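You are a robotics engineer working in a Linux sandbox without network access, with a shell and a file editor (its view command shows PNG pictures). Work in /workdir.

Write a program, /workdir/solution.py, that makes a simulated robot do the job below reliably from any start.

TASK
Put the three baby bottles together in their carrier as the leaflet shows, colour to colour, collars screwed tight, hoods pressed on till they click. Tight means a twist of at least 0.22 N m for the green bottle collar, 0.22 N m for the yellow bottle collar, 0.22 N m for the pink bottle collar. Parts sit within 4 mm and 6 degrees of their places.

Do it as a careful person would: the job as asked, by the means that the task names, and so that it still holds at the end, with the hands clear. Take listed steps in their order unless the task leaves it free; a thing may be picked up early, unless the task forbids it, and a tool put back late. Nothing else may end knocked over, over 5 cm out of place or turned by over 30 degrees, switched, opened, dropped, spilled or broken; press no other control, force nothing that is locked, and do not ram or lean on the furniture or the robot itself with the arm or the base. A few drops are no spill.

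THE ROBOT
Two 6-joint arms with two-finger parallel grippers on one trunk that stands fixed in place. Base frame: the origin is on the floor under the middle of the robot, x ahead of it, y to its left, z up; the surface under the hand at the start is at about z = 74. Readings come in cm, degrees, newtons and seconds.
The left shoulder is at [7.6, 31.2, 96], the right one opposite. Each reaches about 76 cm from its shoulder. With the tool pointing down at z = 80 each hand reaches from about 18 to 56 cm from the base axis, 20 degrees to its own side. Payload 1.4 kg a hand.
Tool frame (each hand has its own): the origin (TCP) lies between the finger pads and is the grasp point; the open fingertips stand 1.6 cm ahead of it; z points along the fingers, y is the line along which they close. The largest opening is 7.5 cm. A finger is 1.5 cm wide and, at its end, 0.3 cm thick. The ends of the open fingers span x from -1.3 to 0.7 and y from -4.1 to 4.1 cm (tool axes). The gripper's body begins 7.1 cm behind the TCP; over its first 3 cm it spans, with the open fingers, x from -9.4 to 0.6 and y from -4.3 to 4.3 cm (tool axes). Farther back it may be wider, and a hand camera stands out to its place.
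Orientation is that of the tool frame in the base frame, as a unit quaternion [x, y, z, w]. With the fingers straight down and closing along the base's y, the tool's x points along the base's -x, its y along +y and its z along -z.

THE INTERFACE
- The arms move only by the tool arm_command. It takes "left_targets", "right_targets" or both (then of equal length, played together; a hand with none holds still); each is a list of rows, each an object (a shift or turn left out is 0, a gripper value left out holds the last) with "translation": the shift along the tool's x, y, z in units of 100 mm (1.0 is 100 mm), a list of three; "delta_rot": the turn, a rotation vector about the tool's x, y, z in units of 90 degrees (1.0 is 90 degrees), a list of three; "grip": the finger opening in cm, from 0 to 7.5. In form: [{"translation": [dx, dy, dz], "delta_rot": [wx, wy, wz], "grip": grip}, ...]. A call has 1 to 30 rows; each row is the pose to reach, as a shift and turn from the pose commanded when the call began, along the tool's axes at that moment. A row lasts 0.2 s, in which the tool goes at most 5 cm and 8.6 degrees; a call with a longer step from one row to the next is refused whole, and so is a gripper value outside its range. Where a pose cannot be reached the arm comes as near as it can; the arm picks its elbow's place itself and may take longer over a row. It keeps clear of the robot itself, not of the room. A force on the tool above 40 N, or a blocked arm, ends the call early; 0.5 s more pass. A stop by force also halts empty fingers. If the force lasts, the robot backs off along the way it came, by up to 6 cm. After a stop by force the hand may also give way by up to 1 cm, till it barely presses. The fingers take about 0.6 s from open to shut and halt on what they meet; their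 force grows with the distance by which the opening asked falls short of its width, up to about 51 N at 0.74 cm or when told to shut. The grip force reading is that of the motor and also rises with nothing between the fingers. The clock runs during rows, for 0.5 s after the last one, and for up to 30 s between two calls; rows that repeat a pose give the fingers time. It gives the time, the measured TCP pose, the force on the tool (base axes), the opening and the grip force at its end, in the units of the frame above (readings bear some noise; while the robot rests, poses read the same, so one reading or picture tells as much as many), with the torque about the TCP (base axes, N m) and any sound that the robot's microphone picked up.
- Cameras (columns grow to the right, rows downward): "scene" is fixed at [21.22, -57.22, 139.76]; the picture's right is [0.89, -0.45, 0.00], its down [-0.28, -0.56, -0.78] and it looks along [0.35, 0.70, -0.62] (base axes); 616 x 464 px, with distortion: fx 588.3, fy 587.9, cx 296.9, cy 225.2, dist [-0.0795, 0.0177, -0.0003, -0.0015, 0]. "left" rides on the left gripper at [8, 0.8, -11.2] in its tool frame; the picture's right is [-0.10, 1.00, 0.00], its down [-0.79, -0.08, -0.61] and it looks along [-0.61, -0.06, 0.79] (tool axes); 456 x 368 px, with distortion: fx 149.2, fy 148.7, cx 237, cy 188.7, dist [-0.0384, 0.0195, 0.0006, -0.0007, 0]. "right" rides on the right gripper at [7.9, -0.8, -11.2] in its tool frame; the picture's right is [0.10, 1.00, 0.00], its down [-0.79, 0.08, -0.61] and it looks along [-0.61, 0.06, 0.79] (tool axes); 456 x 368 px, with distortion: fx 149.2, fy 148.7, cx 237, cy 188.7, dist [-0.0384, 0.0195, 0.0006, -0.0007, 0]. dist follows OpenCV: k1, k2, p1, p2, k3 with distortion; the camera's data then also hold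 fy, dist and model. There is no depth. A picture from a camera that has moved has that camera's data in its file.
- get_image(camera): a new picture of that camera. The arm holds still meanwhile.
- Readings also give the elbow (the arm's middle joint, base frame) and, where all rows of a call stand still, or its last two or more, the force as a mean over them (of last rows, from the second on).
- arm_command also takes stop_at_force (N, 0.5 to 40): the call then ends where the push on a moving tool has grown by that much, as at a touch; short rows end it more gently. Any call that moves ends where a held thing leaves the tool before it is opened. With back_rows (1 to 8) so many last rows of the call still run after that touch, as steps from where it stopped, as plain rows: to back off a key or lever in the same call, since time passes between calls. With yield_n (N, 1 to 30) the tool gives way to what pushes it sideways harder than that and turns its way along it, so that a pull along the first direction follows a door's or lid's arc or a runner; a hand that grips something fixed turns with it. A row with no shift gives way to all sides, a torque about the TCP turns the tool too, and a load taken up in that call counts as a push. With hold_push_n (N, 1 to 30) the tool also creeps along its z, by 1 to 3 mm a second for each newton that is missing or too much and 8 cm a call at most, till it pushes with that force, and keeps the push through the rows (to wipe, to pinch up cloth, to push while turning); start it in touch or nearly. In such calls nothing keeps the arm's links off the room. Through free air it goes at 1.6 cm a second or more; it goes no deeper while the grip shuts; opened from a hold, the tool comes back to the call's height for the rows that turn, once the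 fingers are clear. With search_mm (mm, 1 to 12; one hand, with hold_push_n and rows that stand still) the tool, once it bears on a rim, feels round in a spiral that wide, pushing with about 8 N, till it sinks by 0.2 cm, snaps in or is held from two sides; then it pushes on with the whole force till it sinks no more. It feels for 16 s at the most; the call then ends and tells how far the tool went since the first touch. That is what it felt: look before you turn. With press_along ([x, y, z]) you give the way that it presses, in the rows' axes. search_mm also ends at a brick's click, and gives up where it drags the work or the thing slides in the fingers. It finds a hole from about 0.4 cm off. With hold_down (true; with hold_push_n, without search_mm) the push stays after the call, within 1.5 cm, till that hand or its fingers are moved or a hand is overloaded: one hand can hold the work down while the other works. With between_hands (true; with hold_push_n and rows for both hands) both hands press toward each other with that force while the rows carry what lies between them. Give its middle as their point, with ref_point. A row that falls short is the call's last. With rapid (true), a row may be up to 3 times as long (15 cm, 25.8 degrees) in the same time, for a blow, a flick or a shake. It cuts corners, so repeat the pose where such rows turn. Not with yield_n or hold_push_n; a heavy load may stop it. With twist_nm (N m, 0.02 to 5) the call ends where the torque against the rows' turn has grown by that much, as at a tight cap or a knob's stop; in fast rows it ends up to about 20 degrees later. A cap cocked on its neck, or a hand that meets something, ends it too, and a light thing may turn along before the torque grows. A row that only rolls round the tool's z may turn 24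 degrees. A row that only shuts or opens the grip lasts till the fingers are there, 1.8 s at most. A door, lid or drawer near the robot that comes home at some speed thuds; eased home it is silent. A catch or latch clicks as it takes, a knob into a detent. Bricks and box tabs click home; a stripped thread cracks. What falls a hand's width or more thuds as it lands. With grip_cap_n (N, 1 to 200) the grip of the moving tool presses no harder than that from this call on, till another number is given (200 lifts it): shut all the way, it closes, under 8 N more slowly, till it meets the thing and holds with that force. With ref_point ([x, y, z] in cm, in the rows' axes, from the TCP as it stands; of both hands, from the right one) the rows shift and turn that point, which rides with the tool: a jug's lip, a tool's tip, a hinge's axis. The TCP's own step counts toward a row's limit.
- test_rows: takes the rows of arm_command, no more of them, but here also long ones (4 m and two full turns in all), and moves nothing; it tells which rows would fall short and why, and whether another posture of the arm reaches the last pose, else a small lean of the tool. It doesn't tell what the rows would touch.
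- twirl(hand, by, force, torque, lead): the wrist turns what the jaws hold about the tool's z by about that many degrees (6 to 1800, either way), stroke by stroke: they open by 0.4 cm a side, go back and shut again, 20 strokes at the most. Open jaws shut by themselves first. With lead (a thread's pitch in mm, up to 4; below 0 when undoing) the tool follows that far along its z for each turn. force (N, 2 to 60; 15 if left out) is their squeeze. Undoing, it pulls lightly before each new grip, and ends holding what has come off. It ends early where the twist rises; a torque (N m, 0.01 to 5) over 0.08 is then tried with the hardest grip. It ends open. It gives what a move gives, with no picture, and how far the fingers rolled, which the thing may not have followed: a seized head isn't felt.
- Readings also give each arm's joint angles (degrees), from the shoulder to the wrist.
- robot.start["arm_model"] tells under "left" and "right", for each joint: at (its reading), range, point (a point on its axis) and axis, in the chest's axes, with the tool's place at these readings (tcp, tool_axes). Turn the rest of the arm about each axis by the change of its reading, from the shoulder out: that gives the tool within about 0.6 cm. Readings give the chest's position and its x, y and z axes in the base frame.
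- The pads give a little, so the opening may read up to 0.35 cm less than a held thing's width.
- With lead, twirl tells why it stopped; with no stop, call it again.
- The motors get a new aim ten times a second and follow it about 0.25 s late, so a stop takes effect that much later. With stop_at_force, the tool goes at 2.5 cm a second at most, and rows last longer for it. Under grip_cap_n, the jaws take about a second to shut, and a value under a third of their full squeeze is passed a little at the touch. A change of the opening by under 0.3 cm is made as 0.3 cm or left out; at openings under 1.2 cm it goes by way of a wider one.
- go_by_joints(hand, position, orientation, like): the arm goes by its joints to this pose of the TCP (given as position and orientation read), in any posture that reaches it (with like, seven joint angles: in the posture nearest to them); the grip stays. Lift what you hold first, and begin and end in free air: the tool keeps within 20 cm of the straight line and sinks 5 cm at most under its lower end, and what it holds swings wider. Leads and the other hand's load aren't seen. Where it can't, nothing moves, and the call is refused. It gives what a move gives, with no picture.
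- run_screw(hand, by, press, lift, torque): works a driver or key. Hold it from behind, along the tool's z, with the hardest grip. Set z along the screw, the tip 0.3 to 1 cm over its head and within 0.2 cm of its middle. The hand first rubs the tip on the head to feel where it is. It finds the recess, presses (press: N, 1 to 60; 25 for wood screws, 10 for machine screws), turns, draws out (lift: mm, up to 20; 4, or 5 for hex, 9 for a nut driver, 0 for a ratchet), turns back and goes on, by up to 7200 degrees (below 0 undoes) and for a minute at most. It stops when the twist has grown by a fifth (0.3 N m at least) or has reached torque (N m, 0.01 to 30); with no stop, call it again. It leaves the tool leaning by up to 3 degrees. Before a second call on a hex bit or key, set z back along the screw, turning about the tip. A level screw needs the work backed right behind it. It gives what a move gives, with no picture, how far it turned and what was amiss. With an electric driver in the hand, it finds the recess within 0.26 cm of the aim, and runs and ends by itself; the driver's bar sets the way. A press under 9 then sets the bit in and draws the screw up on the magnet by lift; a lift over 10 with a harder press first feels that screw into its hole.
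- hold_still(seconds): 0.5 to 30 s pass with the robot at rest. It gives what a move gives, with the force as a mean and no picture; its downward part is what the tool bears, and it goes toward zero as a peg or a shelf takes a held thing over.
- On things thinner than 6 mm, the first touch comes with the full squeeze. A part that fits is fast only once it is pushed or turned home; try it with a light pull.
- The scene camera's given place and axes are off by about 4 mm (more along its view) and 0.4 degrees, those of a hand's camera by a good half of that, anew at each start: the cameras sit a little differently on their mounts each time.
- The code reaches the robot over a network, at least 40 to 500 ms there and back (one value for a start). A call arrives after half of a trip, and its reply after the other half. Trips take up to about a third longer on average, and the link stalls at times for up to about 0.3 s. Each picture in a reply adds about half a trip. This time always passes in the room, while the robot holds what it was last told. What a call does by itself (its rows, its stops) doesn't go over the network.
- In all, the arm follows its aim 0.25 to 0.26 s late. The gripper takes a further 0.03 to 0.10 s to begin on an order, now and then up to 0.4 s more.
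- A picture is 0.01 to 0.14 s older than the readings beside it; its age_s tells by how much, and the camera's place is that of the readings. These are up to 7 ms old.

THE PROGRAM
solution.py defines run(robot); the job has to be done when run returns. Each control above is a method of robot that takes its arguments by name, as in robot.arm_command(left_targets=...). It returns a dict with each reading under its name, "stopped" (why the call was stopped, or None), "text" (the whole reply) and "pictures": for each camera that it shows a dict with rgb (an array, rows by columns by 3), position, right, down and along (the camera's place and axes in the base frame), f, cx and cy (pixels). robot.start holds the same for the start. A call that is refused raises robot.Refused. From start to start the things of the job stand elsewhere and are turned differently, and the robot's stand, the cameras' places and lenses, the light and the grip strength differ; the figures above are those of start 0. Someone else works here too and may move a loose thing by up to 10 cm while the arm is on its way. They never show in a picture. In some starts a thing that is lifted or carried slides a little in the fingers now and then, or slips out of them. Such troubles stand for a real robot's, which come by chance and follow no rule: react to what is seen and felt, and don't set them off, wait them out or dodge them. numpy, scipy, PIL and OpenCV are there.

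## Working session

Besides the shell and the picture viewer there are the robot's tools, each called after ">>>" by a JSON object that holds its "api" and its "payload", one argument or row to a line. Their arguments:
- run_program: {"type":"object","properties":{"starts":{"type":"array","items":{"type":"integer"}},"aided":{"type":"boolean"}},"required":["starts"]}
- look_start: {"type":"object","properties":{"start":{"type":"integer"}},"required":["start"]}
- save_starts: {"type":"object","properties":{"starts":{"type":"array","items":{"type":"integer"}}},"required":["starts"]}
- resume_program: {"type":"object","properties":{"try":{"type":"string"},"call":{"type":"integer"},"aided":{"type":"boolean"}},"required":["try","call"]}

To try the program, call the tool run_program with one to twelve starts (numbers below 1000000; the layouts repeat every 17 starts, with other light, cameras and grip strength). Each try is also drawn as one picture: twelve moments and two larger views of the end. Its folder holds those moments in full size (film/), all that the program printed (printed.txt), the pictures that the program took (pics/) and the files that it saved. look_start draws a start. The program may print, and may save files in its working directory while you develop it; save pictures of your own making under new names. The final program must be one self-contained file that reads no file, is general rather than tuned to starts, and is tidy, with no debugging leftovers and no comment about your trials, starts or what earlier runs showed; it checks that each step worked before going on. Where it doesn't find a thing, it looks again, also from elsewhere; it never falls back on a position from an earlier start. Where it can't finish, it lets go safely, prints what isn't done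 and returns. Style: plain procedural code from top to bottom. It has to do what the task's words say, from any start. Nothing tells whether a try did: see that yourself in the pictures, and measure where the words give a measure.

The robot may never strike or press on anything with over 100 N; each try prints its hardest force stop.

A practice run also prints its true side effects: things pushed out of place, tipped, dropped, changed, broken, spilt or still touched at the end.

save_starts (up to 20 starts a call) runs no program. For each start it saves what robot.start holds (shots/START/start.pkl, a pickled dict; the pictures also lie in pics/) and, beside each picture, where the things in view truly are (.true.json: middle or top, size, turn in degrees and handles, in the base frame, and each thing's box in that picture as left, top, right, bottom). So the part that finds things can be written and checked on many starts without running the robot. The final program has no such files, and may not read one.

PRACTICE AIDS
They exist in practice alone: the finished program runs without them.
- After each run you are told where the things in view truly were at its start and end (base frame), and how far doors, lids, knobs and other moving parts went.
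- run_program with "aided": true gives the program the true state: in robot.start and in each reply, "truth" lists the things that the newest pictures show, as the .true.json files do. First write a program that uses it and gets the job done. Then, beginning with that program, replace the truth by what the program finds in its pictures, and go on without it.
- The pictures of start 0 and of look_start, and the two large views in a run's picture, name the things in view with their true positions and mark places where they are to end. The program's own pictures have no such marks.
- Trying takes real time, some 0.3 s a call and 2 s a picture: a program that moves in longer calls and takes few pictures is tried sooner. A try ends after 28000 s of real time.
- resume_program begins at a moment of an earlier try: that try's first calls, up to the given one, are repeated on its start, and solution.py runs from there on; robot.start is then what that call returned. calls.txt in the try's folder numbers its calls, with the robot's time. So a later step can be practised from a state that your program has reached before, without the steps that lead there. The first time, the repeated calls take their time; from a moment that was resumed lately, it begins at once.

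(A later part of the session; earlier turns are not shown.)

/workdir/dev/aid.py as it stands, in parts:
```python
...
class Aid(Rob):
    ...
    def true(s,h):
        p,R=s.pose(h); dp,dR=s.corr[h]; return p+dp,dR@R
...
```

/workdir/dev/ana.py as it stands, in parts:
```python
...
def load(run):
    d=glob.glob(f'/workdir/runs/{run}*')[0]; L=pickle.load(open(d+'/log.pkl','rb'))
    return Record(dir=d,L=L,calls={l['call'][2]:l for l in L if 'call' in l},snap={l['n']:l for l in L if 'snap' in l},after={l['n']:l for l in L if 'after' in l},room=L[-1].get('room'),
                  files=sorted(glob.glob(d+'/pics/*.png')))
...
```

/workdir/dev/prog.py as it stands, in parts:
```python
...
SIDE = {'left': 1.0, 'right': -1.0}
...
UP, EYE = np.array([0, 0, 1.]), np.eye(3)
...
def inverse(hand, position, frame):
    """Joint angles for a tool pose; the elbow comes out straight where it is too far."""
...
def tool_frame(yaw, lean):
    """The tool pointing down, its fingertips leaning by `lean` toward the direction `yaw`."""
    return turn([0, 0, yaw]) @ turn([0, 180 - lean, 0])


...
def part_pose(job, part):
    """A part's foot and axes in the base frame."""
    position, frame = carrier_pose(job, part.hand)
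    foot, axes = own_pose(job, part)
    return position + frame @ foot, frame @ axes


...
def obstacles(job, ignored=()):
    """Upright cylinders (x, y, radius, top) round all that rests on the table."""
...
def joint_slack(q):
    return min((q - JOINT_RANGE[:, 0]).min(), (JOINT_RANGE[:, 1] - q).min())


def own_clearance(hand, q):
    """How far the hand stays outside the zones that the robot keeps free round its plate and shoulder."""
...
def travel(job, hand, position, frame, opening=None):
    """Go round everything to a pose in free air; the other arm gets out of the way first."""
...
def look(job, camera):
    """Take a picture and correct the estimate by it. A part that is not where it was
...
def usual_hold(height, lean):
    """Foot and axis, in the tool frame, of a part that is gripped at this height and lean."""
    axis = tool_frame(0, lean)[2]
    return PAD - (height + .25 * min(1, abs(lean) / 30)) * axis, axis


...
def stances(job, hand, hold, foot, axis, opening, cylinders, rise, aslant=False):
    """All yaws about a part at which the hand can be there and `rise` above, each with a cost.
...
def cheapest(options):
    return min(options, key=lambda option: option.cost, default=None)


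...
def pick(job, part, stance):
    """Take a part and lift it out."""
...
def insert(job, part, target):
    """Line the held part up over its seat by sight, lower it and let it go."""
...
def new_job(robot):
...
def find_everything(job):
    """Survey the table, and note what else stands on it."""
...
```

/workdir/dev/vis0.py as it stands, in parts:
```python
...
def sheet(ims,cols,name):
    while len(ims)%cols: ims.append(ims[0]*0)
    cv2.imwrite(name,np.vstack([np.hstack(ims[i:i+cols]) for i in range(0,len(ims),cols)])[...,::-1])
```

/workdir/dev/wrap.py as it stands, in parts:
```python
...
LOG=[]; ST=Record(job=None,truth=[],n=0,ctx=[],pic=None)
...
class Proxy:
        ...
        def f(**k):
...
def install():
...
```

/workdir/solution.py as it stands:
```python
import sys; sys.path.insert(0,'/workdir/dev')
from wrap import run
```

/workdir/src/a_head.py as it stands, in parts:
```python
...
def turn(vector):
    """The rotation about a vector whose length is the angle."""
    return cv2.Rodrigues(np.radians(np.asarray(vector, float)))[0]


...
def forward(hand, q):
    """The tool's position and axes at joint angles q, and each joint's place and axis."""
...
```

View /workdir/view/a.png

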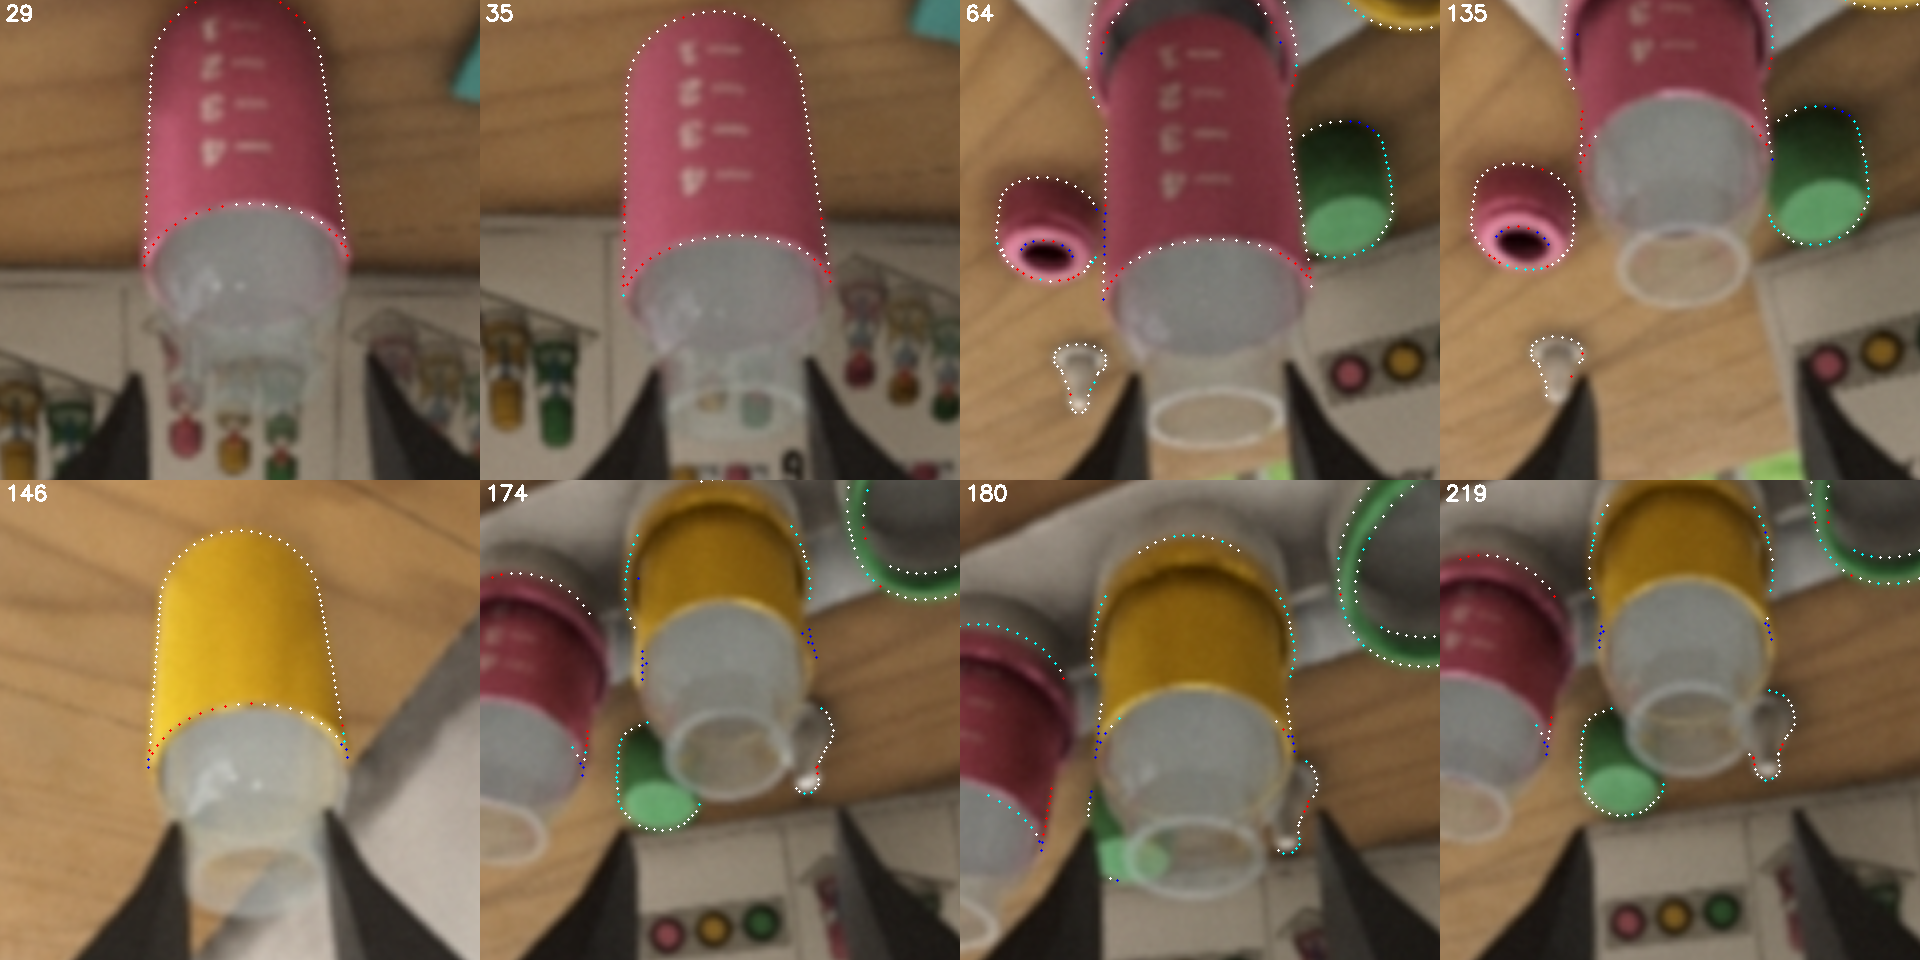

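```bash
cd /workdir; cat > dev/sv.py <<'E'
import sys; sys.path.insert(0,'/workdir/dev')
from ana import *
R=load(sys.argv[1]); prev=None
for n in range(int(sys.argv[2]),int(sys.argv[3])):
    l=R.calls[n]
    if 'tool' not in l: print(n,l['call'][0]); continue
    h=l['hand']; pa,Fa=forward(h,l['aim'][h])[:2]; p,F=forward(h,l['q'])[:2]
    if prev is None: prev=pa,p,l['q'],l['aim'][h]
    out=turn([0,0,-SIDE[h]*l['q'][0]])
    print(n,l['ctx'][-1][:6],'daim',(pa-prev[0])@out,'dpos',(p-prev[1])@out,'rot',Rotation.from_matrix(F@Fa.T).as_rotvec(degrees=True)@out,'aim-q',(l['aim'][h]-l['q']).round(1),'F',(np.array(l[h+'_wrist_force'])@out).round(0)); prev=pa,p,l['q'],l['aim'][h]
E
python dev/sv.py 033 36 72; python dev/sv.py 033 157 175
```

```text
36 travel daim [0. 0. 0.] dpos [0. 0. 0.] rot [-0.21  0.8   0.53] aim-q [-0.1 -1.   0.9 -0.8 -0.1 -0.6] F [ 0.  0. -4.]
37 travel daim [ 0.01 -0.03 -3.05] dpos [-0.48 -0.01 -3.08] rot [-0.13  1.46  0.62] aim-q [-0.1 -0.2 -0.3 -1.  -0.2 -0.7] F [ 3. -0. -1.]
38 get_image
39 settle daim [ 0.36 -0.05  0.03] dpos [ 0.43 -0.04  0.39] rot [0.03 0.87 0.58] aim-q [-0.1  0.4 -0.6 -0.6 -0.4 -0.6] F [ 4. -1.  1.]
40 settle daim [ 0.08 -0.02 -0.23] dpos [ 0.07 -0.03 -0.03] rot [0.2  0.7  0.51] aim-q [-0.2  0.6 -0.6 -0.7 -0.5 -0.5] F [-1. -0.  1.]
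41 get_image
42 lower daim [ 0.01  0.05 -0.65] dpos [-0.02  0.09 -0.67] rot [0.2  0.62 0.52] aim-q [-0.1  0.8 -1.1 -0.3 -0.5 -0.5] F [-1. -0.  1.]
43 lower daim [ 0.03 -0.03 -0.75] dpos [ 0.16  0.02 -0.74] rot [0.19 0.73 0.54] aim-q [-0.1  0.2  0.1 -1.  -0.5 -0.4] F [-1.  0.  3.]
44 lower daim [-0.07 -0.05 -0.78] dpos [-0.06 -0.08 -0.8 ] rot [0.21 0.87 0.44] aim-q [-0.1 -0.   0.4 -1.3 -0.4 -0.4] F [ 0. -0.  1.]
45 lower daim [-0.04 -0.   -0.8 ] dpos [-0.04 -0.05 -0.78] rot [0.21 0.95 0.39] aim-q [-0.1 -0.1  0.7 -1.5 -0.4 -0.4] F [0. 0. 1.]
46 lower daim [-0.01  0.03 -0.07] dpos [-0.1   0.08 -0.21] rot [0.3  1.17 0.37] aim-q [-0.1 -0.1  0.5 -1.5 -0.5 -0.3] F [3. 0. 1.]
47 get_image
48 settle daim [-0.   -0.07  0.04] dpos [ 0.06 -0.04 -0.24] rot [0.2  1.25 0.4 ] aim-q [-0.  -0.5  0.4 -1.2 -0.4 -0.3] F [ 8. -1. -1.]
49 settle daim [-0.02 -0.03  0.2 ] dpos [-0.02 -0.1   0.04] rot [0.09 1.31 0.24] aim-q [-0.1 -0.5  0.2 -1.  -0.2 -0.2] F [10.  0. -1.]
50 settle daim [-0.01  0.04  0.17] dpos [0.01 0.12 0.03] rot [0.1  1.44 0.21] aim-q [ 0.  -0.8  0.4 -1.  -0.2 -0.1] F [ 0. -0. -4.]
51 settle daim [-0.01 -0.04  0.15] dpos [ 0.12 -0.06  0.18] rot [0.04 1.29 0.11] aim-q [ 0.  -1.   0.7 -1.  -0.1 -0.1] F [ 1.  1. -4.]
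52 settle daim [-0.08 -0.    0.04] dpos [-0.03 -0.01  0.14] rot [0.01 1.13 0.04] aim-q [ 0.  -0.9  0.8 -1.  -0.  -0. ] F [11. -0. -0.]
53 settle daim [-0.06  0.   -0.04] dpos [-0.21  0.04 -0.01] rot [-0.1   1.23  0.05] aim-q [ 0.1 -0.6  0.3 -1.   0.1 -0. ] F [11.  0. -1.]
54 settle daim [ 0.07 -0.02 -0.03] dpos [ 0.01 -0.14 -0.03] rot [-0.03  1.28 -0.15] aim-q [-0.  -0.5  0.2 -1.   0.1  0.1] F [ 3. -0. -2.]
55 settle daim [ 0.06  0.07 -0.02] dpos [0.02 0.03 0.01] rot [-0.02  1.32 -0.28] aim-q [-0.1 -0.4  0.1 -1.   0.1  0.2] F [-2. -0. -2.]
56 get_image
57 settle daim [ 0.06 -0.07  0.01] dpos [ 0.02 -0.06  0.08] rot [-0.15  1.41 -0.36] aim-q [-0.  -0.4  0.2 -1.3  0.3  0.2] F [-5.  0. -2.]
58 settle daim [ 0.04  0.01 -0.05] dpos [ 0.06 -0.05 -0.19] rot [-0.25  1.1  -0.5 ] aim-q [-0.  -0.1 -0.7 -0.3  0.5  0.3] F [9. 0. 1.]
59 settle daim [0.   0.04 0.06] dpos [ 0.19 -0.    0.23] rot [-0.27  0.69 -0.64] aim-q [-0.1 -0.1 -0.4 -0.2  0.5  0.4] F [-4.  1. -3.]
60 settle daim [-0.11  0.05 -0.08] dpos [0.03 0.13 0.17] rot [-0.12  0.32 -0.59] aim-q [-0.  -0.1 -0.  -0.2  0.4  0.4] F [ 6. -0. -1.]
61 settle daim [-0.12 -0.03 -0.18] dpos [-0.14 -0.1  -0.2 ] rot [-0.16  0.32 -0.51] aim-q [-0.1 -0.  -0.2 -0.1  0.4  0.3] F [ 2.  0. -1.]
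62 settle daim [-0.04  0.02 -0.06] dpos [-0.2   0.01 -0.26] rot [-0.04  0.7  -0.51] aim-q [-0.1  0.  -0.5 -0.2  0.2  0.3] F [-4.  1. -3.]
63 settle daim [0.08 0.02 0.1 ] dpos [0.15 0.01 0.22] rot [-0.08  0.35 -0.45] aim-q [-0.1  0.2 -0.8  0.2  0.2  0.2] F [-6. -0. -3.]
64 get_image
65 lower daim [-0.03 -0.06 -0.32] dpos [-0.2   0.02 -0.29] rot [ 0.    0.97 -0.38] aim-q [-0.1  0.  -0.1 -0.9  0.1  0.3] F [ 5. -1.  1.]
66 lower daim [ 0.1  -0.04 -0.33] dpos [ 0.02 -0.09 -0.2 ] rot [ 0.05  1.29 -0.33] aim-q [-0.2 -0.1  0.5 -1.7  0.   0.2] F [-9.  1. -2.]
67 lower daim [ 0.08  0.02 -0.29] dpos [ 0.04  0.07 -0.55] rot [ 0.06  1.22 -0.2 ] aim-q [-0.1  0.  -0.4 -0.9 -0.   0.1] F [6. 0. 1.]
68 lower daim [ 0.06 -0.02 -0.43] dpos [ 0.09  0.05 -0.16] rot [-0.12  1.13 -0.05] aim-q [ 0.   0.1  0.  -1.3  0.1 -0. ] F [-7. -0. -0.]
69 lower daim [ 0.01 -0.05 -0.27] dpos [-0.01 -0.06 -0.12] rot [-0.23  1.22 -0.03] aim-q [ 0.   0.1  0.4 -1.8  0.2 -0.1] F [-0.  0.  6.]
70 lower daim [-0.49 -0.02 -0.65] dpos [-0.04 -0.   -0.15] rot [-0.16 -0.32 -0.03] aim-q [ 0.   0.7  0.  -0.4  0.2 -0. ] F [-10.  -0.   7.]
71 lower daim [-0.28 -0.01 -0.4 ] dpos [-0.05 -0.07 -0.08] rot [-0.07 -1.24  0.12] aim-q [-0.1  1.2 -0.4  0.4 -0.  -0.2] F [ 1.  1. 13.]
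157 get_image
158 lower daim [0. 0. 0.] dpos [0. 0. 0.] rot [-0.19  0.93 -0.52] aim-q [-0.2 -0.1  0.1 -0.9  0.3  0.3] F [-7. -0. -2.]
159 lower daim [ 0.05 -0.02 -0.32] dpos [ 0.16  0.14 -0.14] rot [-0.1   0.57 -0.15] aim-q [-0.   0.1  0.1 -0.8  0.1  0.1] F [ 2. -0.  0.]
160 lower daim [-0.04 -0.11 -0.26] dpos [-0.11 -0.09 -0.31] rot [ 0.12  0.73 -0.06] aim-q [-0.1  0.1  0.  -0.8 -0.1 -0. ] F [ 4. -2.  0.]
161 lower daim [ 0.03 -0.05 -0.33] dpos [ 0.04 -0.07 -0.18] rot [0.24 0.61 0.1 ] aim-q [-0.2  0.2  0.1 -1.  -0.3 -0.2] F [-7. -0.  1.]
162 lower daim [ 0.   -0.01 -0.28] dpos [ 0.02 -0.01 -0.34] rot [0.11 0.7  0.23] aim-q [-0.1  0.   0.3 -1.1 -0.2 -0.3] F [-4. -1.  0.]
163 lower daim [-0.01 -0.   -0.35] dpos [ 0.06  0.01 -0.22] rot [0.   0.59 0.35] aim-q [-0.1 -0.   0.7 -1.3 -0.1 -0.4] F [-1.  0.  2.]
164 lower daim [-0.36 -0.02 -0.5 ] dpos [-0.19 -0.07 -0.51] rot [ 0.02 -0.13  0.38] aim-q [-0.2  0.4 -0.1 -0.1 -0.2 -0.5] F [0. 1. 1.]
165 lower daim [ 0.31  0.   -0.31] dpos [ 0.1   0.07 -0.58] rot [-0.08  0.65  0.37] aim-q [-0.  -0.   0.1 -0.8 -0.1 -0.4] F [-4. -1. -2.]
166 lower daim [ 0.   -0.02 -0.44] dpos [ 0.04  0.02 -0.24] rot [-0.1   0.45  0.45] aim-q [-0.   0.2  0.2 -0.8 -0.  -0.5] F [-0.  0.  0.]
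167 lower daim [-0.02 -0.03 -0.3 ] dpos [-0.07 -0.18 -0.38] rot [-0.13  0.43  0.28] aim-q [-0.2  0.4 -0.3 -0.5 -0.  -0.5] F [ 2. -0.  1.]
168 lower daim [ 0.03  0.08 -0.36] dpos [ 0.07  0.11 -0.24] rot [-0.19  0.39  0.34] aim-q [-0.1  0.3  0.  -0.8  0.  -0.5] F [-4. -1.  2.]
169 lower daim [-0.35  0.01 -0.5 ] dpos [-0.05 -0.01 -0.08] rot [-0.22 -0.58  0.24] aim-q [-0.1  0.8  0.  -0.2  0.1 -0.4] F [ 4. -1. 10.]
170 let_go daim [0. 0. 0.] dpos [-0.12 -0.01 -0.36] rot [-0.08 -0.19  0.27] aim-q [-0.2  0.5 -0.3 -0.1 -0.1 -0.5] F [-1. -1.  2.]
171 let_go daim [ 0.32 -0.03  0.96] dpos [0.57 0.04 0.6 ] rot [-0.15 -0.07  0.31] aim-q [-0.1 -0.6  0.8 -0.2  0.  -0.4] F [-7. -0. -2.]
172 let_go daim [-0.26 -0.02  1.15] dpos [-0.37  0.06  0.97] rot [-0.1  -0.11  0.31] aim-q [-0.  -0.2 -0.2  0.5 -0.  -0.3] F [ 8. -1. -1.]
173 let_go daim [-0.04 -0.05  3.18] dpos [-0.06 -0.08  3.06] rot [-0.08 -0.15  0.2 ] aim-q [-0.1  0.  -0.9  1.  -0.  -0.3] F [ 1. -0. -3.]
174 get_image
```

```bash
cd /workdir; cut -c1-200 runs/033_start7/trace.txt | sed -n '150,$p' | head -60; python dev/sv.py 033 565 585
```

```text
438  plan left lean 25 yaw 15 way [0. 0. 1.] cost 0.1 at [56.47 36.8  74.82] spot None
440   look left vent 1.0/0.93 tilt 0.1/0 e[0.65 0.21 0.02]
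445   look left vent 1.0/0.80 tilt 0.1/0 e[0.64 0.21 0.02]
450   look left vent* 0.6/0.76 tilt 0.4/3 e[0.79 0.26 0.02]
450  picked 3.42
450  insert
453   look left vent* 0.7/0.87 tilt 1.8/2 e[0.77 0.16 0.01] | bottle 0.0/0.00 tilt 0.3/0 e[0.71 0.12 0.01] | REL [ 0.06  0.03 -0.  ] | off [-0.69  0.06 11.5 ]
456   look scene vent* 0.0/0.00 tilt 0.5/1 e[0.8  0.11 0.13] | bottle 0.0/0.00 tilt 0.3/0 e[0.71 0.13 0.01] | REL [ 0.09 -0.02  0.12] | off [-0.14 -0.04 10.82]
467   lower left -0.05 F [-4.9  0.6  0. ]
468   look left vent* 0.8/0.95 tilt 0.6/1 e[0.67 0.05 0.06] | bottle 0.3/0.61 tilt 0.3/0 e[0.74 0.12 0.02] | REL [-0.06 -0.06  0.04] | off [-0.22  0.16  3.04]
471   look left vent* 0.7/0.88 tilt 0.7/0 e[0.6  0.07 0.08] | bottle 0.3/0.63 tilt 0.3/0 e[0.74 0.11 0.02] | REL [-0.14 -0.04  0.06] | off [-0.11  0.09  2.76]
481   lower left 0.08 F [-3.3  1.7  5.6]
486   look left vent 0.6/1.00 tilt 2.0/0 e[0.62 0.08 0.21] | bottle 0.2/0.38 tilt 0.3/0 e[0.82 0.02 0.02] | REL [-0.21  0.05  0.19] | off [-0.07  0.02  0.19]
486 STEP vent green
486 FIT blue vent -> green t 874.0 cpu 41
486  plan left lean 30 yaw 0 way [0. 0. 1.] cost 0.1 at [62.68 34.91 74.8 ] spot None
488   look left vent 1.0/0.98 tilt 0.1/0 e[0.68 0.21 0.  ]
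494   look left vent 1.0/1.00 tilt 0.1/0 e[0.69 0.21 0.  ]
499   look left vent* 0.8/0.95 tilt 0.9/1 e[0.7  0.31 0.07]
499  picked 3.34
499  insert
502   look left vent* 0.8/0.93 tilt 2.1/1 e[0.63 0.29 0.22] | bottle 0.1/0.01 tilt 0.1/0 e[0.75 0.21 0.01] | REL [-0.12  0.08  0.21] | off [-0.69 -0.08 11.11]
504   look scene vent* 0.0/0.00 tilt 0.3/1 e[0.67 0.48 0.17] | bottle 0.0/0.00 tilt 0.1/0 e[0.74 0.23 0.01] | REL [-0.07  0.25  0.16] | off [-0.21  0.06 10.96]
515   lower left 0.03 F [-0.5  0.4  1.9]
516   look left vent* 0.8/0.87 tilt 0.7/1 e[0.43 0.36 0.18] | bottle 0.3/0.60 tilt 0.2/0 e[0.78 0.22 0.01] | REL [-0.35  0.14  0.16] | off [-0.3   0.06  3.16]
519   look left vent* 0.8/0.86 tilt 0.7/2 e[0.4  0.33 0.24] | bottle 0.3/0.56 tilt 0.2/0 e[0.79 0.22 0.02] | REL [-0.4   0.12  0.22] | off [-0.15  0.05  2.82]
527   lower left 0.11 F [-0.6  0.   7. ]
532   look left vent 0.5/1.00 tilt 2.6/0 e[0.7  0.26 0.27] | bottle 0.3/0.55 tilt 0.2/0 e[0.83 0.21 0.02] | REL [-0.13  0.05  0.25] | off [0.05 0.02 0.25]
532 STEP teat pink
532 FIT white teat -> pink t 958.1 cpu 43
532  plan left lean 30 yaw 345 way [0. 0. 1.] cost 0.1 at [35.48 19.2  74.09] spot None
535   look left teat 1.0/0.78 tilt 0.0/0 e[0.73 0.12 0.07] stray tw:0.4 cy:0.3
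540   look left teat 1.0/0.84 tilt 0.0/0 e[0.75 0.14 0.07] stray tw:0.2 cy:0.4
547   look left teat* 0.7/0.66 tilt 0.1/1 e[0.84 0.29 0.19] stray tw:0.3 tw:0.1 cy:0.4
547  picked 2.05
547  insert
550   look left teat* 0.8/0.45 tilt 0.1/1 e[ 1.11 -0.19  0.06] | bottle 0.5/0.86 tilt 0.7/0 e[0.77 0.05 0.  ] | REL [ 0.34 -0.24  0.06] | off [0.45 0.2  3.78]
554   look scene teat* 0.0/0.00 tilt 0.7/1 e[ 1.22 -0.11  0.22] | bottle 0.2/0.80 tilt 0.7/0 e[0.76 0.06 0.  ] | REL [ 0.45 -0.17  0.22] | off [-0.03  0.04  3.35]
560   lower left -0.25 F [-4.7  2.3 -1.5]
561   look left teat* 0.8/0.54 tilt 0.8/1 e[ 1.2  -0.24 -0.03] | bottle 0.4/0.65 tilt 0.7/0 e[0.79 0.06 0.  ] | REL [ 0.4  -0.3  -0.04] | off [-0.11 -0.09  0.69]
570   look left teat* 0.8/0.48 tilt 0.5/2 e[ 1.19 -0.27 -0.08] | bottle 0.3/0.81 tilt 0.7/0 e[0.81 0.05 0.  ] | REL [ 0.38 -0.32 -0.09] | off [-0.01 -0.01  1.14]
579   lower left 0.01 F [ 1.7 -0.8  6.5]
584   look left teat 0.7/0.96 tilt 5.3/9 e[ 1.06 -0.11 -0.19] | bottle 0.2/0.50 tilt 0.7/0 e[0.75 0.07 0.  ] | REL [ 0.31 -0.18 -0.19] | off [ 0.07 -0.02  0.14]
584 STEP teat yellow
584 FIT white teat -> yellow t 1054.0 cpu 49
584 TROUBLE no hand can take the white teat to its place
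584 FIT white teat -> yellow t 1054.0 cpu 53
584 TROUBLE no hand can take the white teat to its place
584 FIT white teat -> yellow t 1054.0 cpu 56
584 TROUBLE no hand can take the white teat to its place
584 FIT white teat -> yellow t 1054.0 cpu 59
584 TROUBLE no hand can take the white teat to its place
584 FIT white teat -> yellow t 1054.0 cpu 63
584 TROUBLE no hand can take the white teat to its place
584 FIT white teat -> yellow t 1054.0 cpu 66
584 TROUBLE no hand can take the white teat to its place
584 END cpu 69
565 settle daim [0. 0. 0.] dpos [0. 0. 0.] rot [-0.61  1.1   0.19] aim-q [-0.1 -0.4  0.8 -1.4  0.4 -0.6] F [ 6.  1. -0.]
566 settle daim [ 0.04  0.01 -0.04] dpos [0.02 0.02 0.  ] rot [-0.67  1.03  0.16] aim-q [-0.1 -0.3  0.6 -1.3  0.5 -0.6] F [ 3. -0. -1.]
567 settle daim [ 0.03 -0.01 -0.04] dpos [0.01 0.01 0.02] rot [-0.75  1.01  0.14] aim-q [-0.  -0.2  0.6 -1.4  0.6 -0.5] F [ 3.  0. -0.]
568 settle daim [ 0.03 -0.01 -0.05] dpos [ 0.06 -0.1  -0.03] rot [-0.57  0.94  0.08] aim-q [-0.2 -0.2  0.6 -1.3  0.3 -0.5] F [-5.  1. -2.]
569 settle daim [-0.01  0.05 -0.04] dpos [-0.01  0.1   0.  ] rot [-0.41  0.92  0.18] aim-q [-0.2 -0.1  0.6 -1.4  0.2 -0.5] F [ 1.  1. -0.]
570 get_image
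571 lower daim [-0.01  0.02 -0.33] dpos [ 0.01  0.05 -0.47] rot [-0.52  0.95  0.26] aim-q [-0.1 -0.2  0.5 -1.2  0.2 -0.6] F [9. 0. 0.]
572 lower daim [-0.   -0.03 -0.4 ] dpos [ 0.02 -0.03 -0.27] rot [-0.47  0.71  0.31] aim-q [-0.2  0.   0.2 -0.9  0.2 -0.6] F [ 6. -0.  1.]
573 lower daim [-0.01 -0.01 -0.32] dpos [ 0.08  0.   -0.11] rot [-0.5   0.43  0.23] aim-q [-0.1  0.1  0.4 -0.9  0.2 -0.6] F [ 5. -1.  2.]
574 lower daim [-0.06 -0.01 -0.25] dpos [ 0.28  0.06 -0.02] rot [-0.36 -0.27  0.07] aim-q [-0.1 -0.   0.9 -0.6  0.2 -0.3] F [-10.  -0.  -1.]
575 lower daim [-0.23 -0.05 -0.19] dpos [-0.12 -0.09 -0.17] rot [-0.27 -0.66 -0.15] aim-q [-0.1  0.1  0.6 -0.1  0.2 -0.1] F [3. 0. 3.]
576 lower daim [-0.15  0.01 -0.09] dpos [-0.05  0.13 -0.01] rot [-0.25 -0.98 -0.19] aim-q [-0.   0.2  0.5  0.2  0.3  0. ] F [-10.  -0.   1.]
577 lower daim [-0.12 -0.07 -0.09] dpos [ 0.01 -0.05 -0.03] rot [-0.18 -1.45 -0.28] aim-q [-0.   0.4  0.2  0.9  0.3  0.1] F [ 6. -0.  5.]
578 lower daim [-0.4  -0.03 -0.33] dpos [-0.06 -0.07 -0.04] rot [-0.07 -2.47 -0.37] aim-q [-0.1  0.6  0.1  1.7  0.2  0.2] F [ 5. -0.  5.]
579 lower daim [-0.38  0.01 -0.34] dpos [ 0.   -0.04 -0.07] rot [-0.04 -3.26 -0.56] aim-q [-0.1  0.5  0.7  2.   0.3  0.4] F [2. 0. 6.]
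580 let_go daim [0. 0. 0.] dpos [-1.11 -0.04 -1.02] rot [-0.22 -0.12 -0.51] aim-q [-0.1 -0.1  0.5 -0.2  0.4  0.2] F [6. 1. 1.]
581 let_go daim [ 0.81 -0.06  1.11] dpos [ 0.66 -0.04  0.85] rot [-0.28  0.41 -0.12] aim-q [-0.1 -0.4  0.5 -0.6  0.2 -0.1] F [-2.  0. -1.]
582 let_go daim [0.26 0.06 1.4 ] dpos [0.4  0.03 1.29] rot [-0.29  0.24 -0.04] aim-q [-0.2 -0.6  0.6 -0.3  0.2 -0.2] F [-0. -0. -2.]
583 let_go daim [0.   0.06 3.23] dpos [0.03 0.13 3.36] rot [-0.37  0.16  0.12] aim-q [-0.1 -0.6  0.9 -0.4  0.2 -0.4] F [-2. -0. -3.]
584 get_image
```

```bash
cd /workdir; python dev/ana.py 033 40 -2 540 547 550 570 584 499 519 532
```

```text
(no output)
```

View /workdir/view/a.png

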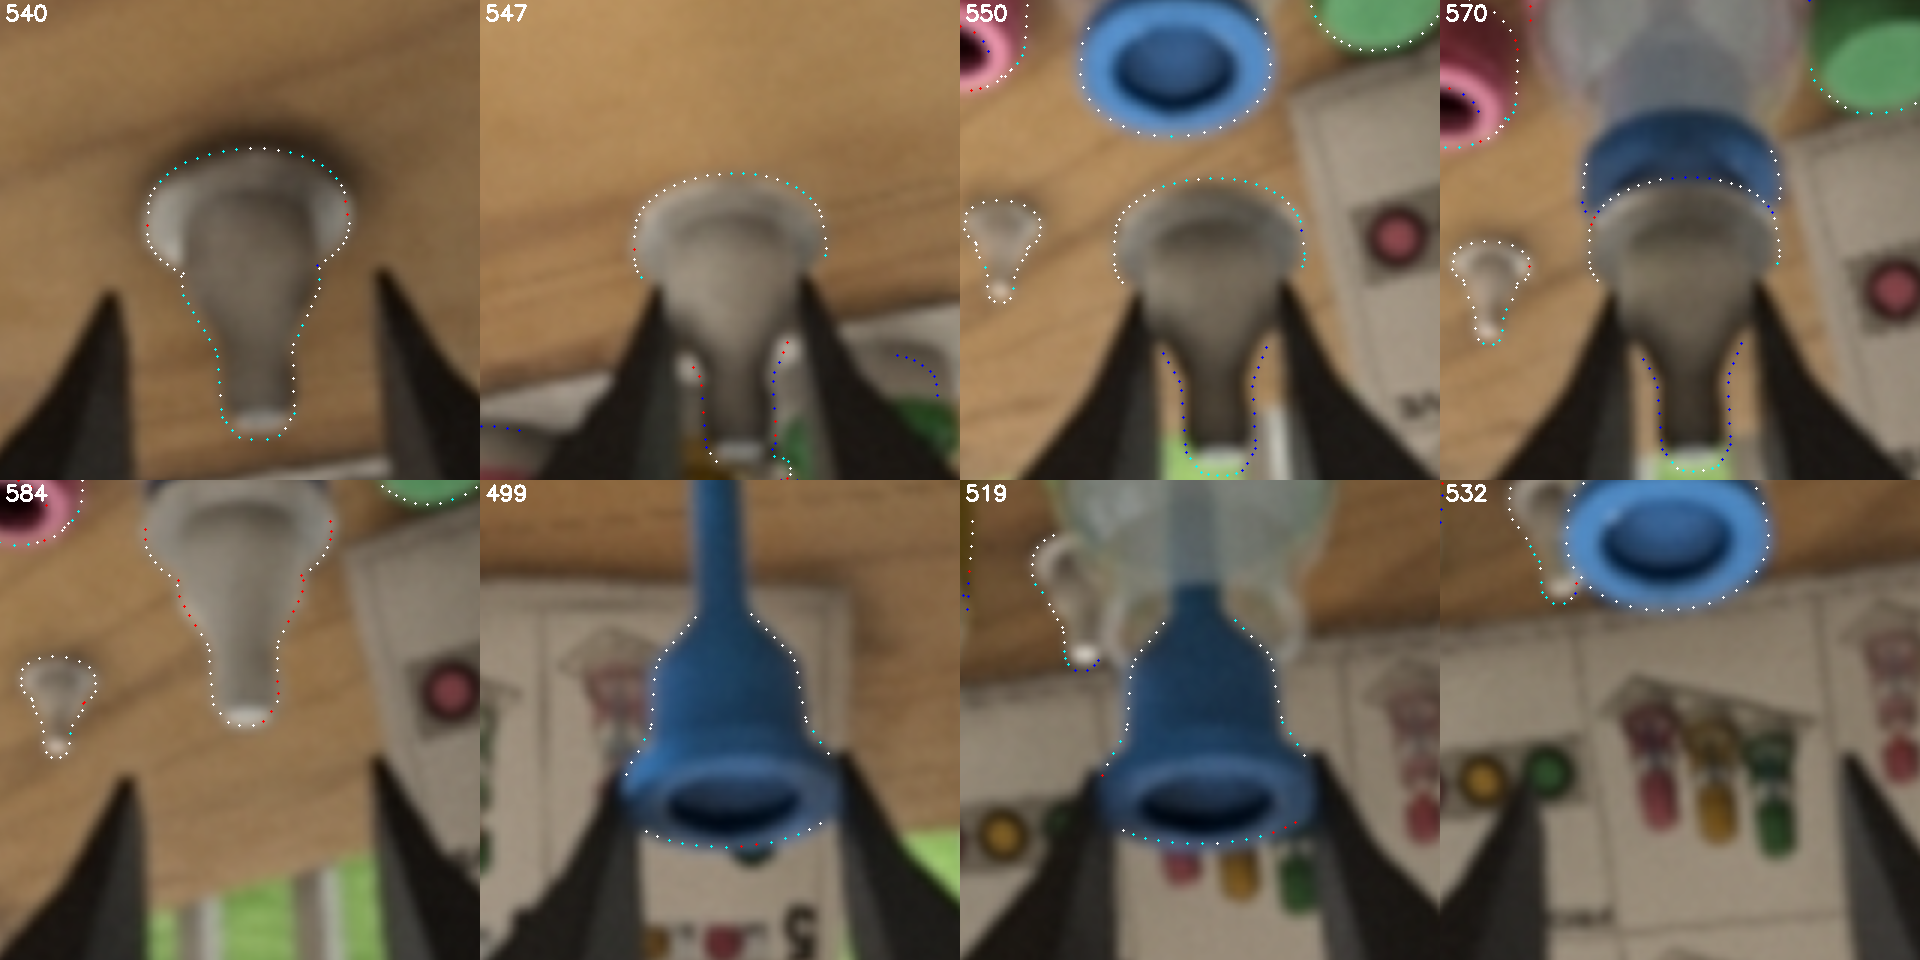

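```bash
cd /workdir; grep -l side_view runs/*/solution.py; for r in $(grep -l side_view runs/*/solution.py); do d=$(dirname $r); echo $d $(grep -o "teat\|vent\|collar\|hood" $r | sort | uniq -c | tr -d '\n') $(ls $d/pics | grep png | tail -3); done; python - <<'E'
import json
T=json.load(open('/workdir/shots/7/pics/000_scene.true.json'))
T=T if isinstance(T,list) else T.get('things',T)
for t in T:
    print({k:v for k,v in t.items() if k!='box'}) if any(n in t['name'] for n in ('teat','yellow','vent','carrier','stand')) and t['centre'][1]>-12 else 0
E
```

```text
runs/008_start4/solution.py
runs/009_start4/solution.py
runs/008_start4 6 vent 096_left.png 103_left.png 107_left.png
runs/009_start4 2 collar 1 teat 1 vent 162_right.png 164_right.png 169_right.png
{'name': 'bottle carrier', 'centre': [53.0, 10.0, 75.9], 'size': [24.5, 8.2, 3.8], 'yaw': -90.0, 'tilt': 0, 'foot_top_z': [74.0, 77.8]}
{'name': 'vent tube', 'centre': [49.5, 38.5, 79.3], 'size': [3.5, 3.5, 9.0], 'yaw': -107.0, 'tilt': 0, 'foot_top_z': [74.8, 83.8]}
{'name': 'teat', 'centre': [34.8, 19.1, 76.1], 'size': [3.5, 3.5, 4.2], 'yaw': -100.0, 'tilt': 0, 'foot_top_z': [74.0, 78.2]}
{'name': 'yellow sleeved bottle', 'centre': [46.5, 53.3, 79.6], 'size': [5.4, 5.4, 11.2], 'yaw': 154.0, 'tilt': 0, 'foot_top_z': [74.0, 85.2]}
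{'name': 'vent tube', 'centre': [55.7, 36.6, 79.3], 'size': [3.5, 3.5, 9.0], 'yaw': -107.0, 'tilt': 0, 'foot_top_z': [74.8, 83.8]}
{'name': 'vent tube', 'centre': [62.0, 34.7, 79.3], 'size': [3.5, 3.5, 9.0], 'yaw': -107.0, 'tilt': 0, 'foot_top_z': [74.8, 83.8]}
{'name': 'teat', 'centre': [63.6, 10.5, 76.1], 'size': [3.5, 3.5, 4.2], 'yaw': 88.0, 'tilt': 0, 'foot_top_z': [74.0, 78.2]}
{'name': 'yellow bottle collar', 'centre': [42.1, -11.0, 75.3], 'size': [4.7, 4.7, 2.6], 'yaw': -4.0, 'tilt': 0, 'foot_top_z': [74.0, 76.6]}
```

```bash
cd /workdir; cat runs/009_start4/solution.py | head -40; ls runs/009_start4/pics/*.png | tr '\n' ' ' | sed 's#runs/009_start4/pics/##g'; python - <<'E'
import sys; sys.path.insert(0,'/workdir/dev')
import cv2,glob,vis0
fs=sorted(glob.glob('/workdir/runs/009_start4/pics/*.png'))[-12:]
vis0.sheet([cv2.imread(f)[:368,:456] for f in fs],4,'view/a.png'); print([f[-13:] for f in fs])
E
```

```text
import sys, os
sys.path.insert(0,'/workdir/dev')
import numpy as np
from aid import *
def run(robot):
    r=Aid(robot)
    try: main(r)
    finally: r.save()
def over(r,h,name,b,z,R):
    r.go(h,[b[0],b[1],z+3],R); r.look(h,1); v=r.find(name,np.array(b)); off=np.array(v['centre'])-r.true(h)[0]; off[2]=v['foot_top_z'][0]-r.true(h)[0][2]; print('off',off,v['tilt'])
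    r.lin(h,np.r_[b[:2],z]-off,R,v=1); r.look(h,1); r.servo(h,np.r_[b[:2],z]-off,R); r.look(h); tellnear(r,b)
def main(r):
    h='left'; R=tool(-30); r.look(h); b=np.array(r.find('vent',np.array([38,19]))['centre'])
    r.go(h,[31,5,93],R)
    pick(r,h,[30.4,4.2],76.5,R,4.5,8)
    r.look(h); tellnear(r,np.array([30.4,4.2]))
    r.shift(h,[0,0,14],v=2); r.go(h,[38,3,88],tool(-10)); r.look(h)
    side_view(r,'right',[38,3,89],60,40,16); r.pic('right')
    r.jmove('right',[25,-25,95],tool(40,20))
    R=tool(-10); r.go(h,[38,3,93],R)
    over(r,h,'teat',b,87.4,R)
    for i in range(5):
        r.shift(h,[0,0,-.3]); r.show(h)
    r.look(h); tellnear(r,b)
    r.grip(h,4.5); r.held[h]=None; r.shift(h,[0,0,5],v=1); r.look(h); tellnear(r,b)
    r.go(h,[30,35,97],R)
    h='right'; R=tool(20); r.jmove(h,[42,-21,90],R); r.look(h)
    pick(r,h,[42.1,-20.8],76.0,R,6.5,15)
    r.shift(h,[0,0,14],v=2); r.go(h,[42,3,84],tool(30)); r.look(h); r.held[h]=1
    r.servo(h,[42,3,76.3],tool(30),.3); r.grip(h,6.5); r.held[h]=None; r.shift(h,[0,0,12],v=2); r.jmove(h,[25,-25,95],tool(40,20))
    h='left'; R=tool(-30); r.go(h,[40,8,95],R); r.look(h); c=r.find('green bottle collar')['centre']
    pick(r,h,c[:2],76.0,R,6.5,15)
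    r.shift(h,[0,0,18],v=2); R=tool(-30)
    over(r,h,'green bottle collar',b,91,R)
    r.shift(h,[0,0,-3]); r.look(h); tellnear(r,b); r.show(h)
    for i in range(9):
        r.shift(h,[0,0,-.3]); r.show(h)
    r.look(h); tellnear(r,b)
    r.shift(h,[0,0,0])
108_left.png 111_left.png 114_left.png 118_left.png 127_left.png 130_left.png 133_right.png 134_right.png 138_left.png 141_left.png 146_left.png 153_left.png 156_left.png 160_right.png 162_right.png 164_right.png 169_right.png ['/130_left.png', '133_right.png', '134_right.png', '/138_left.png', '/141_left.png', '/146_left.png', '/153_left.png', '/156_left.png', '160_right.png', '162_right.png', '164_right.png', '169_right.png']
```

View /workdir/view/a.png

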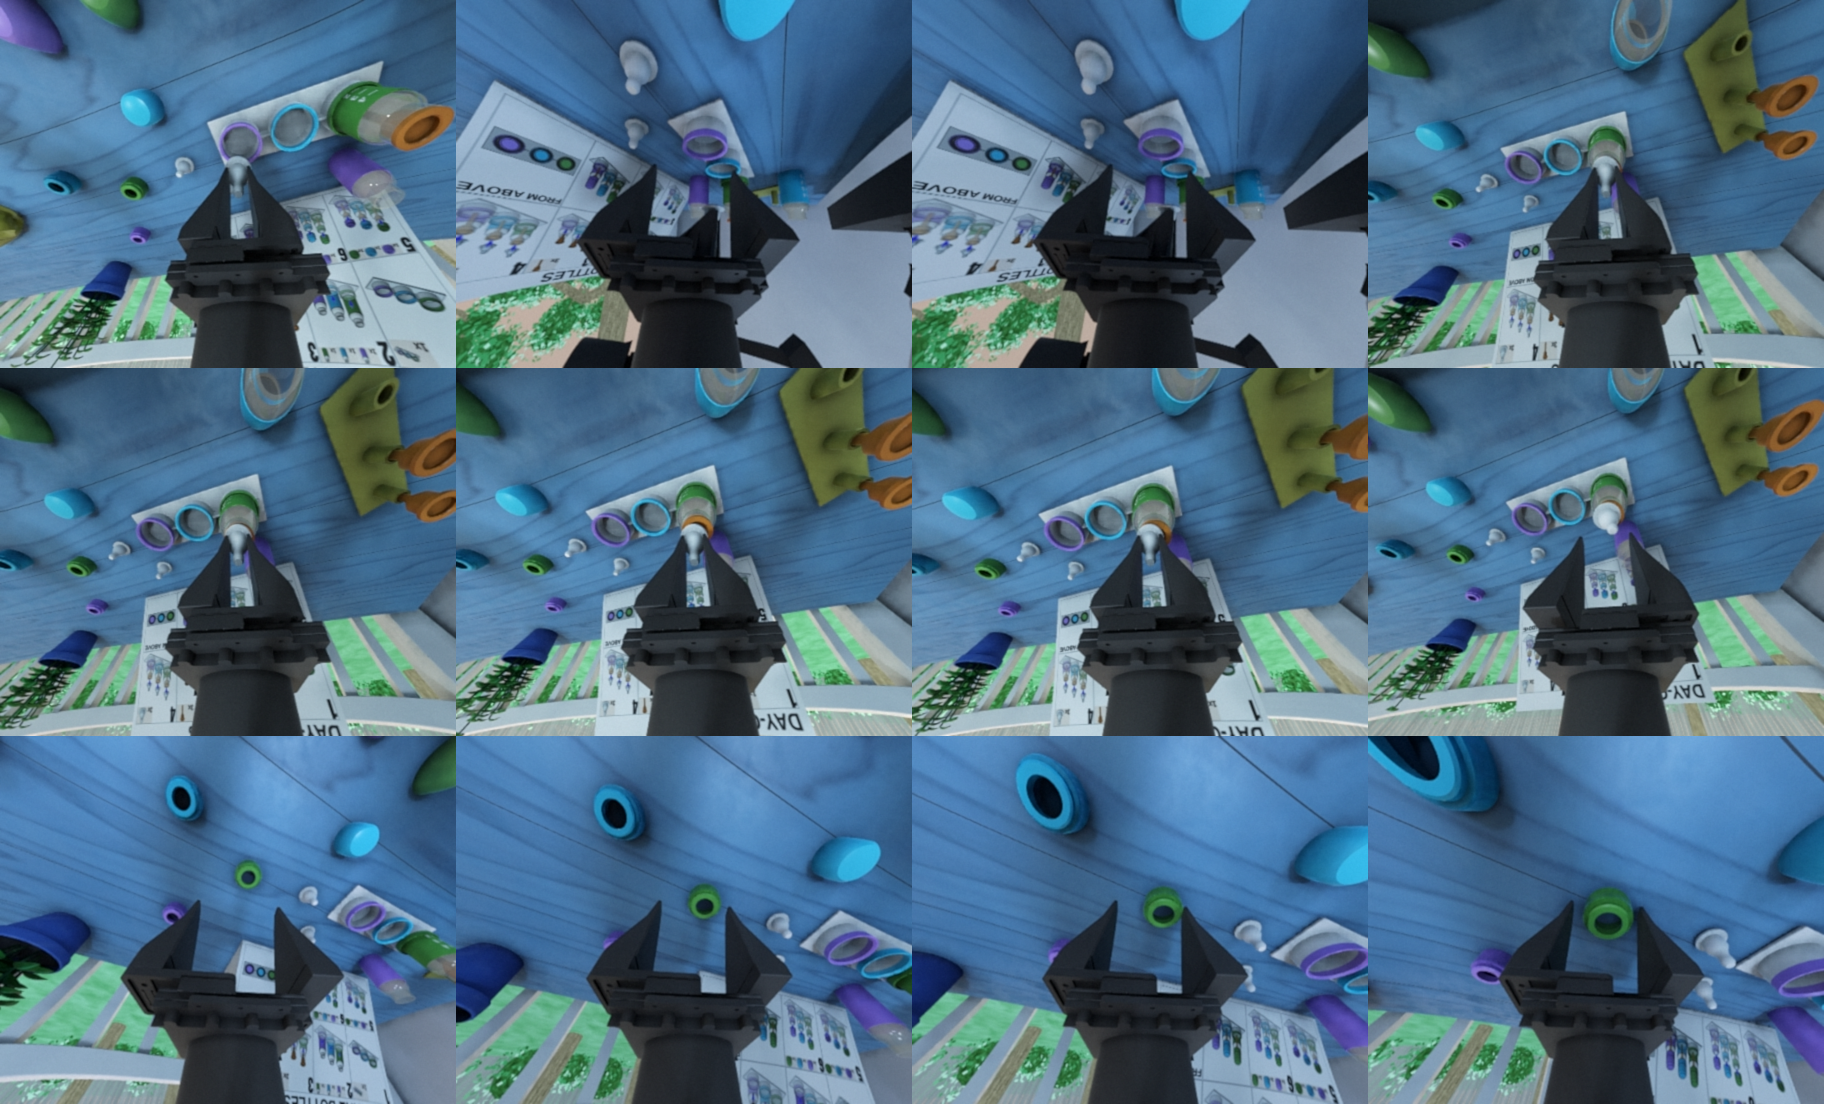

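```bash
cd /workdir; cat > solution.py <<'E'
import sys
sys.path.insert(0,'/workdir/dev')
import wrap,prog,pickle
from prog import *
def run(robot):
    wrap.install(); job=new_job(wrap.Proxy(robot))
    try:
        prog.find_everything(job)
        teat=min((p for p in job.parts if p.kind=='teat'),key=lambda p:part_pose(job,p)[0][0])
        foot=part_pose(job,teat)[0]
        st=cheapest(stances(job,'left',usual_hold(1.75,10),foot,UP,4.2,obstacles(job,[teat]),5).values())
        prog.pick(job,teat,st)
        prog.travel(job,'left',np.array([42,8,92.]),tool_frame(-30,10)); prog.look(job,'left'); prog.look(job,'scene')
        job.working=None
        for back,z,lean,yaw in ((13,91,50,60),(10,89.5,55,50),(10,94,45,50)):
            F=tool_frame(yaw,lean+12); cam=np.array([42,8,z])-turn([0,0,yaw])@[back,0,0]
            F=turn([0,0,-45])@F
            prog.travel(job,'right',cam-F@[8,0,-11.2],F); prog.look(job,'right')
    finally:
        wrap.LOG.append({'room':job.room}); pickle.dump(wrap.LOG,open('log.pkl','wb'))
E
python - <<'E'
import sys; sys.path.insert(0,'/workdir/dev')
from prog import *
for back,z,lean,yaw in ((13,91,50,60),(10,89.5,55,50),(10,94,45,50)):
    F=tool_frame(yaw,lean+12); cam=np.array([42,8,z])-turn([0,0,yaw])@[back,0,0]
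    F=turn([0,0,-45])@F; P=cam-F@[8,0,-11.2]; q=inverse('right',P,F); print(P.round(1),q.round(),joint_slack(q),own_clearance('right',q))
E
```

```text
[48.7  0.3 92.8] [ 42.  23. 110. -12. 113.  13.] 64.7707575165872 16.114229046889747
[49.   1.5 92.5] [ 46.  27. 107. -15. 127.  19.] 50.96363129545051 15.562569993915522
[49.3  1.5 94.6] [ 44.  28.  93.   9. 122.  24.] 56.2456947161092 17.612078384876767
```

```bash
cd /workdir; sed -i 's/tool_frame(-30,10)/tool_frame(20,10)/' solution.py
```

```text
(no output)
```

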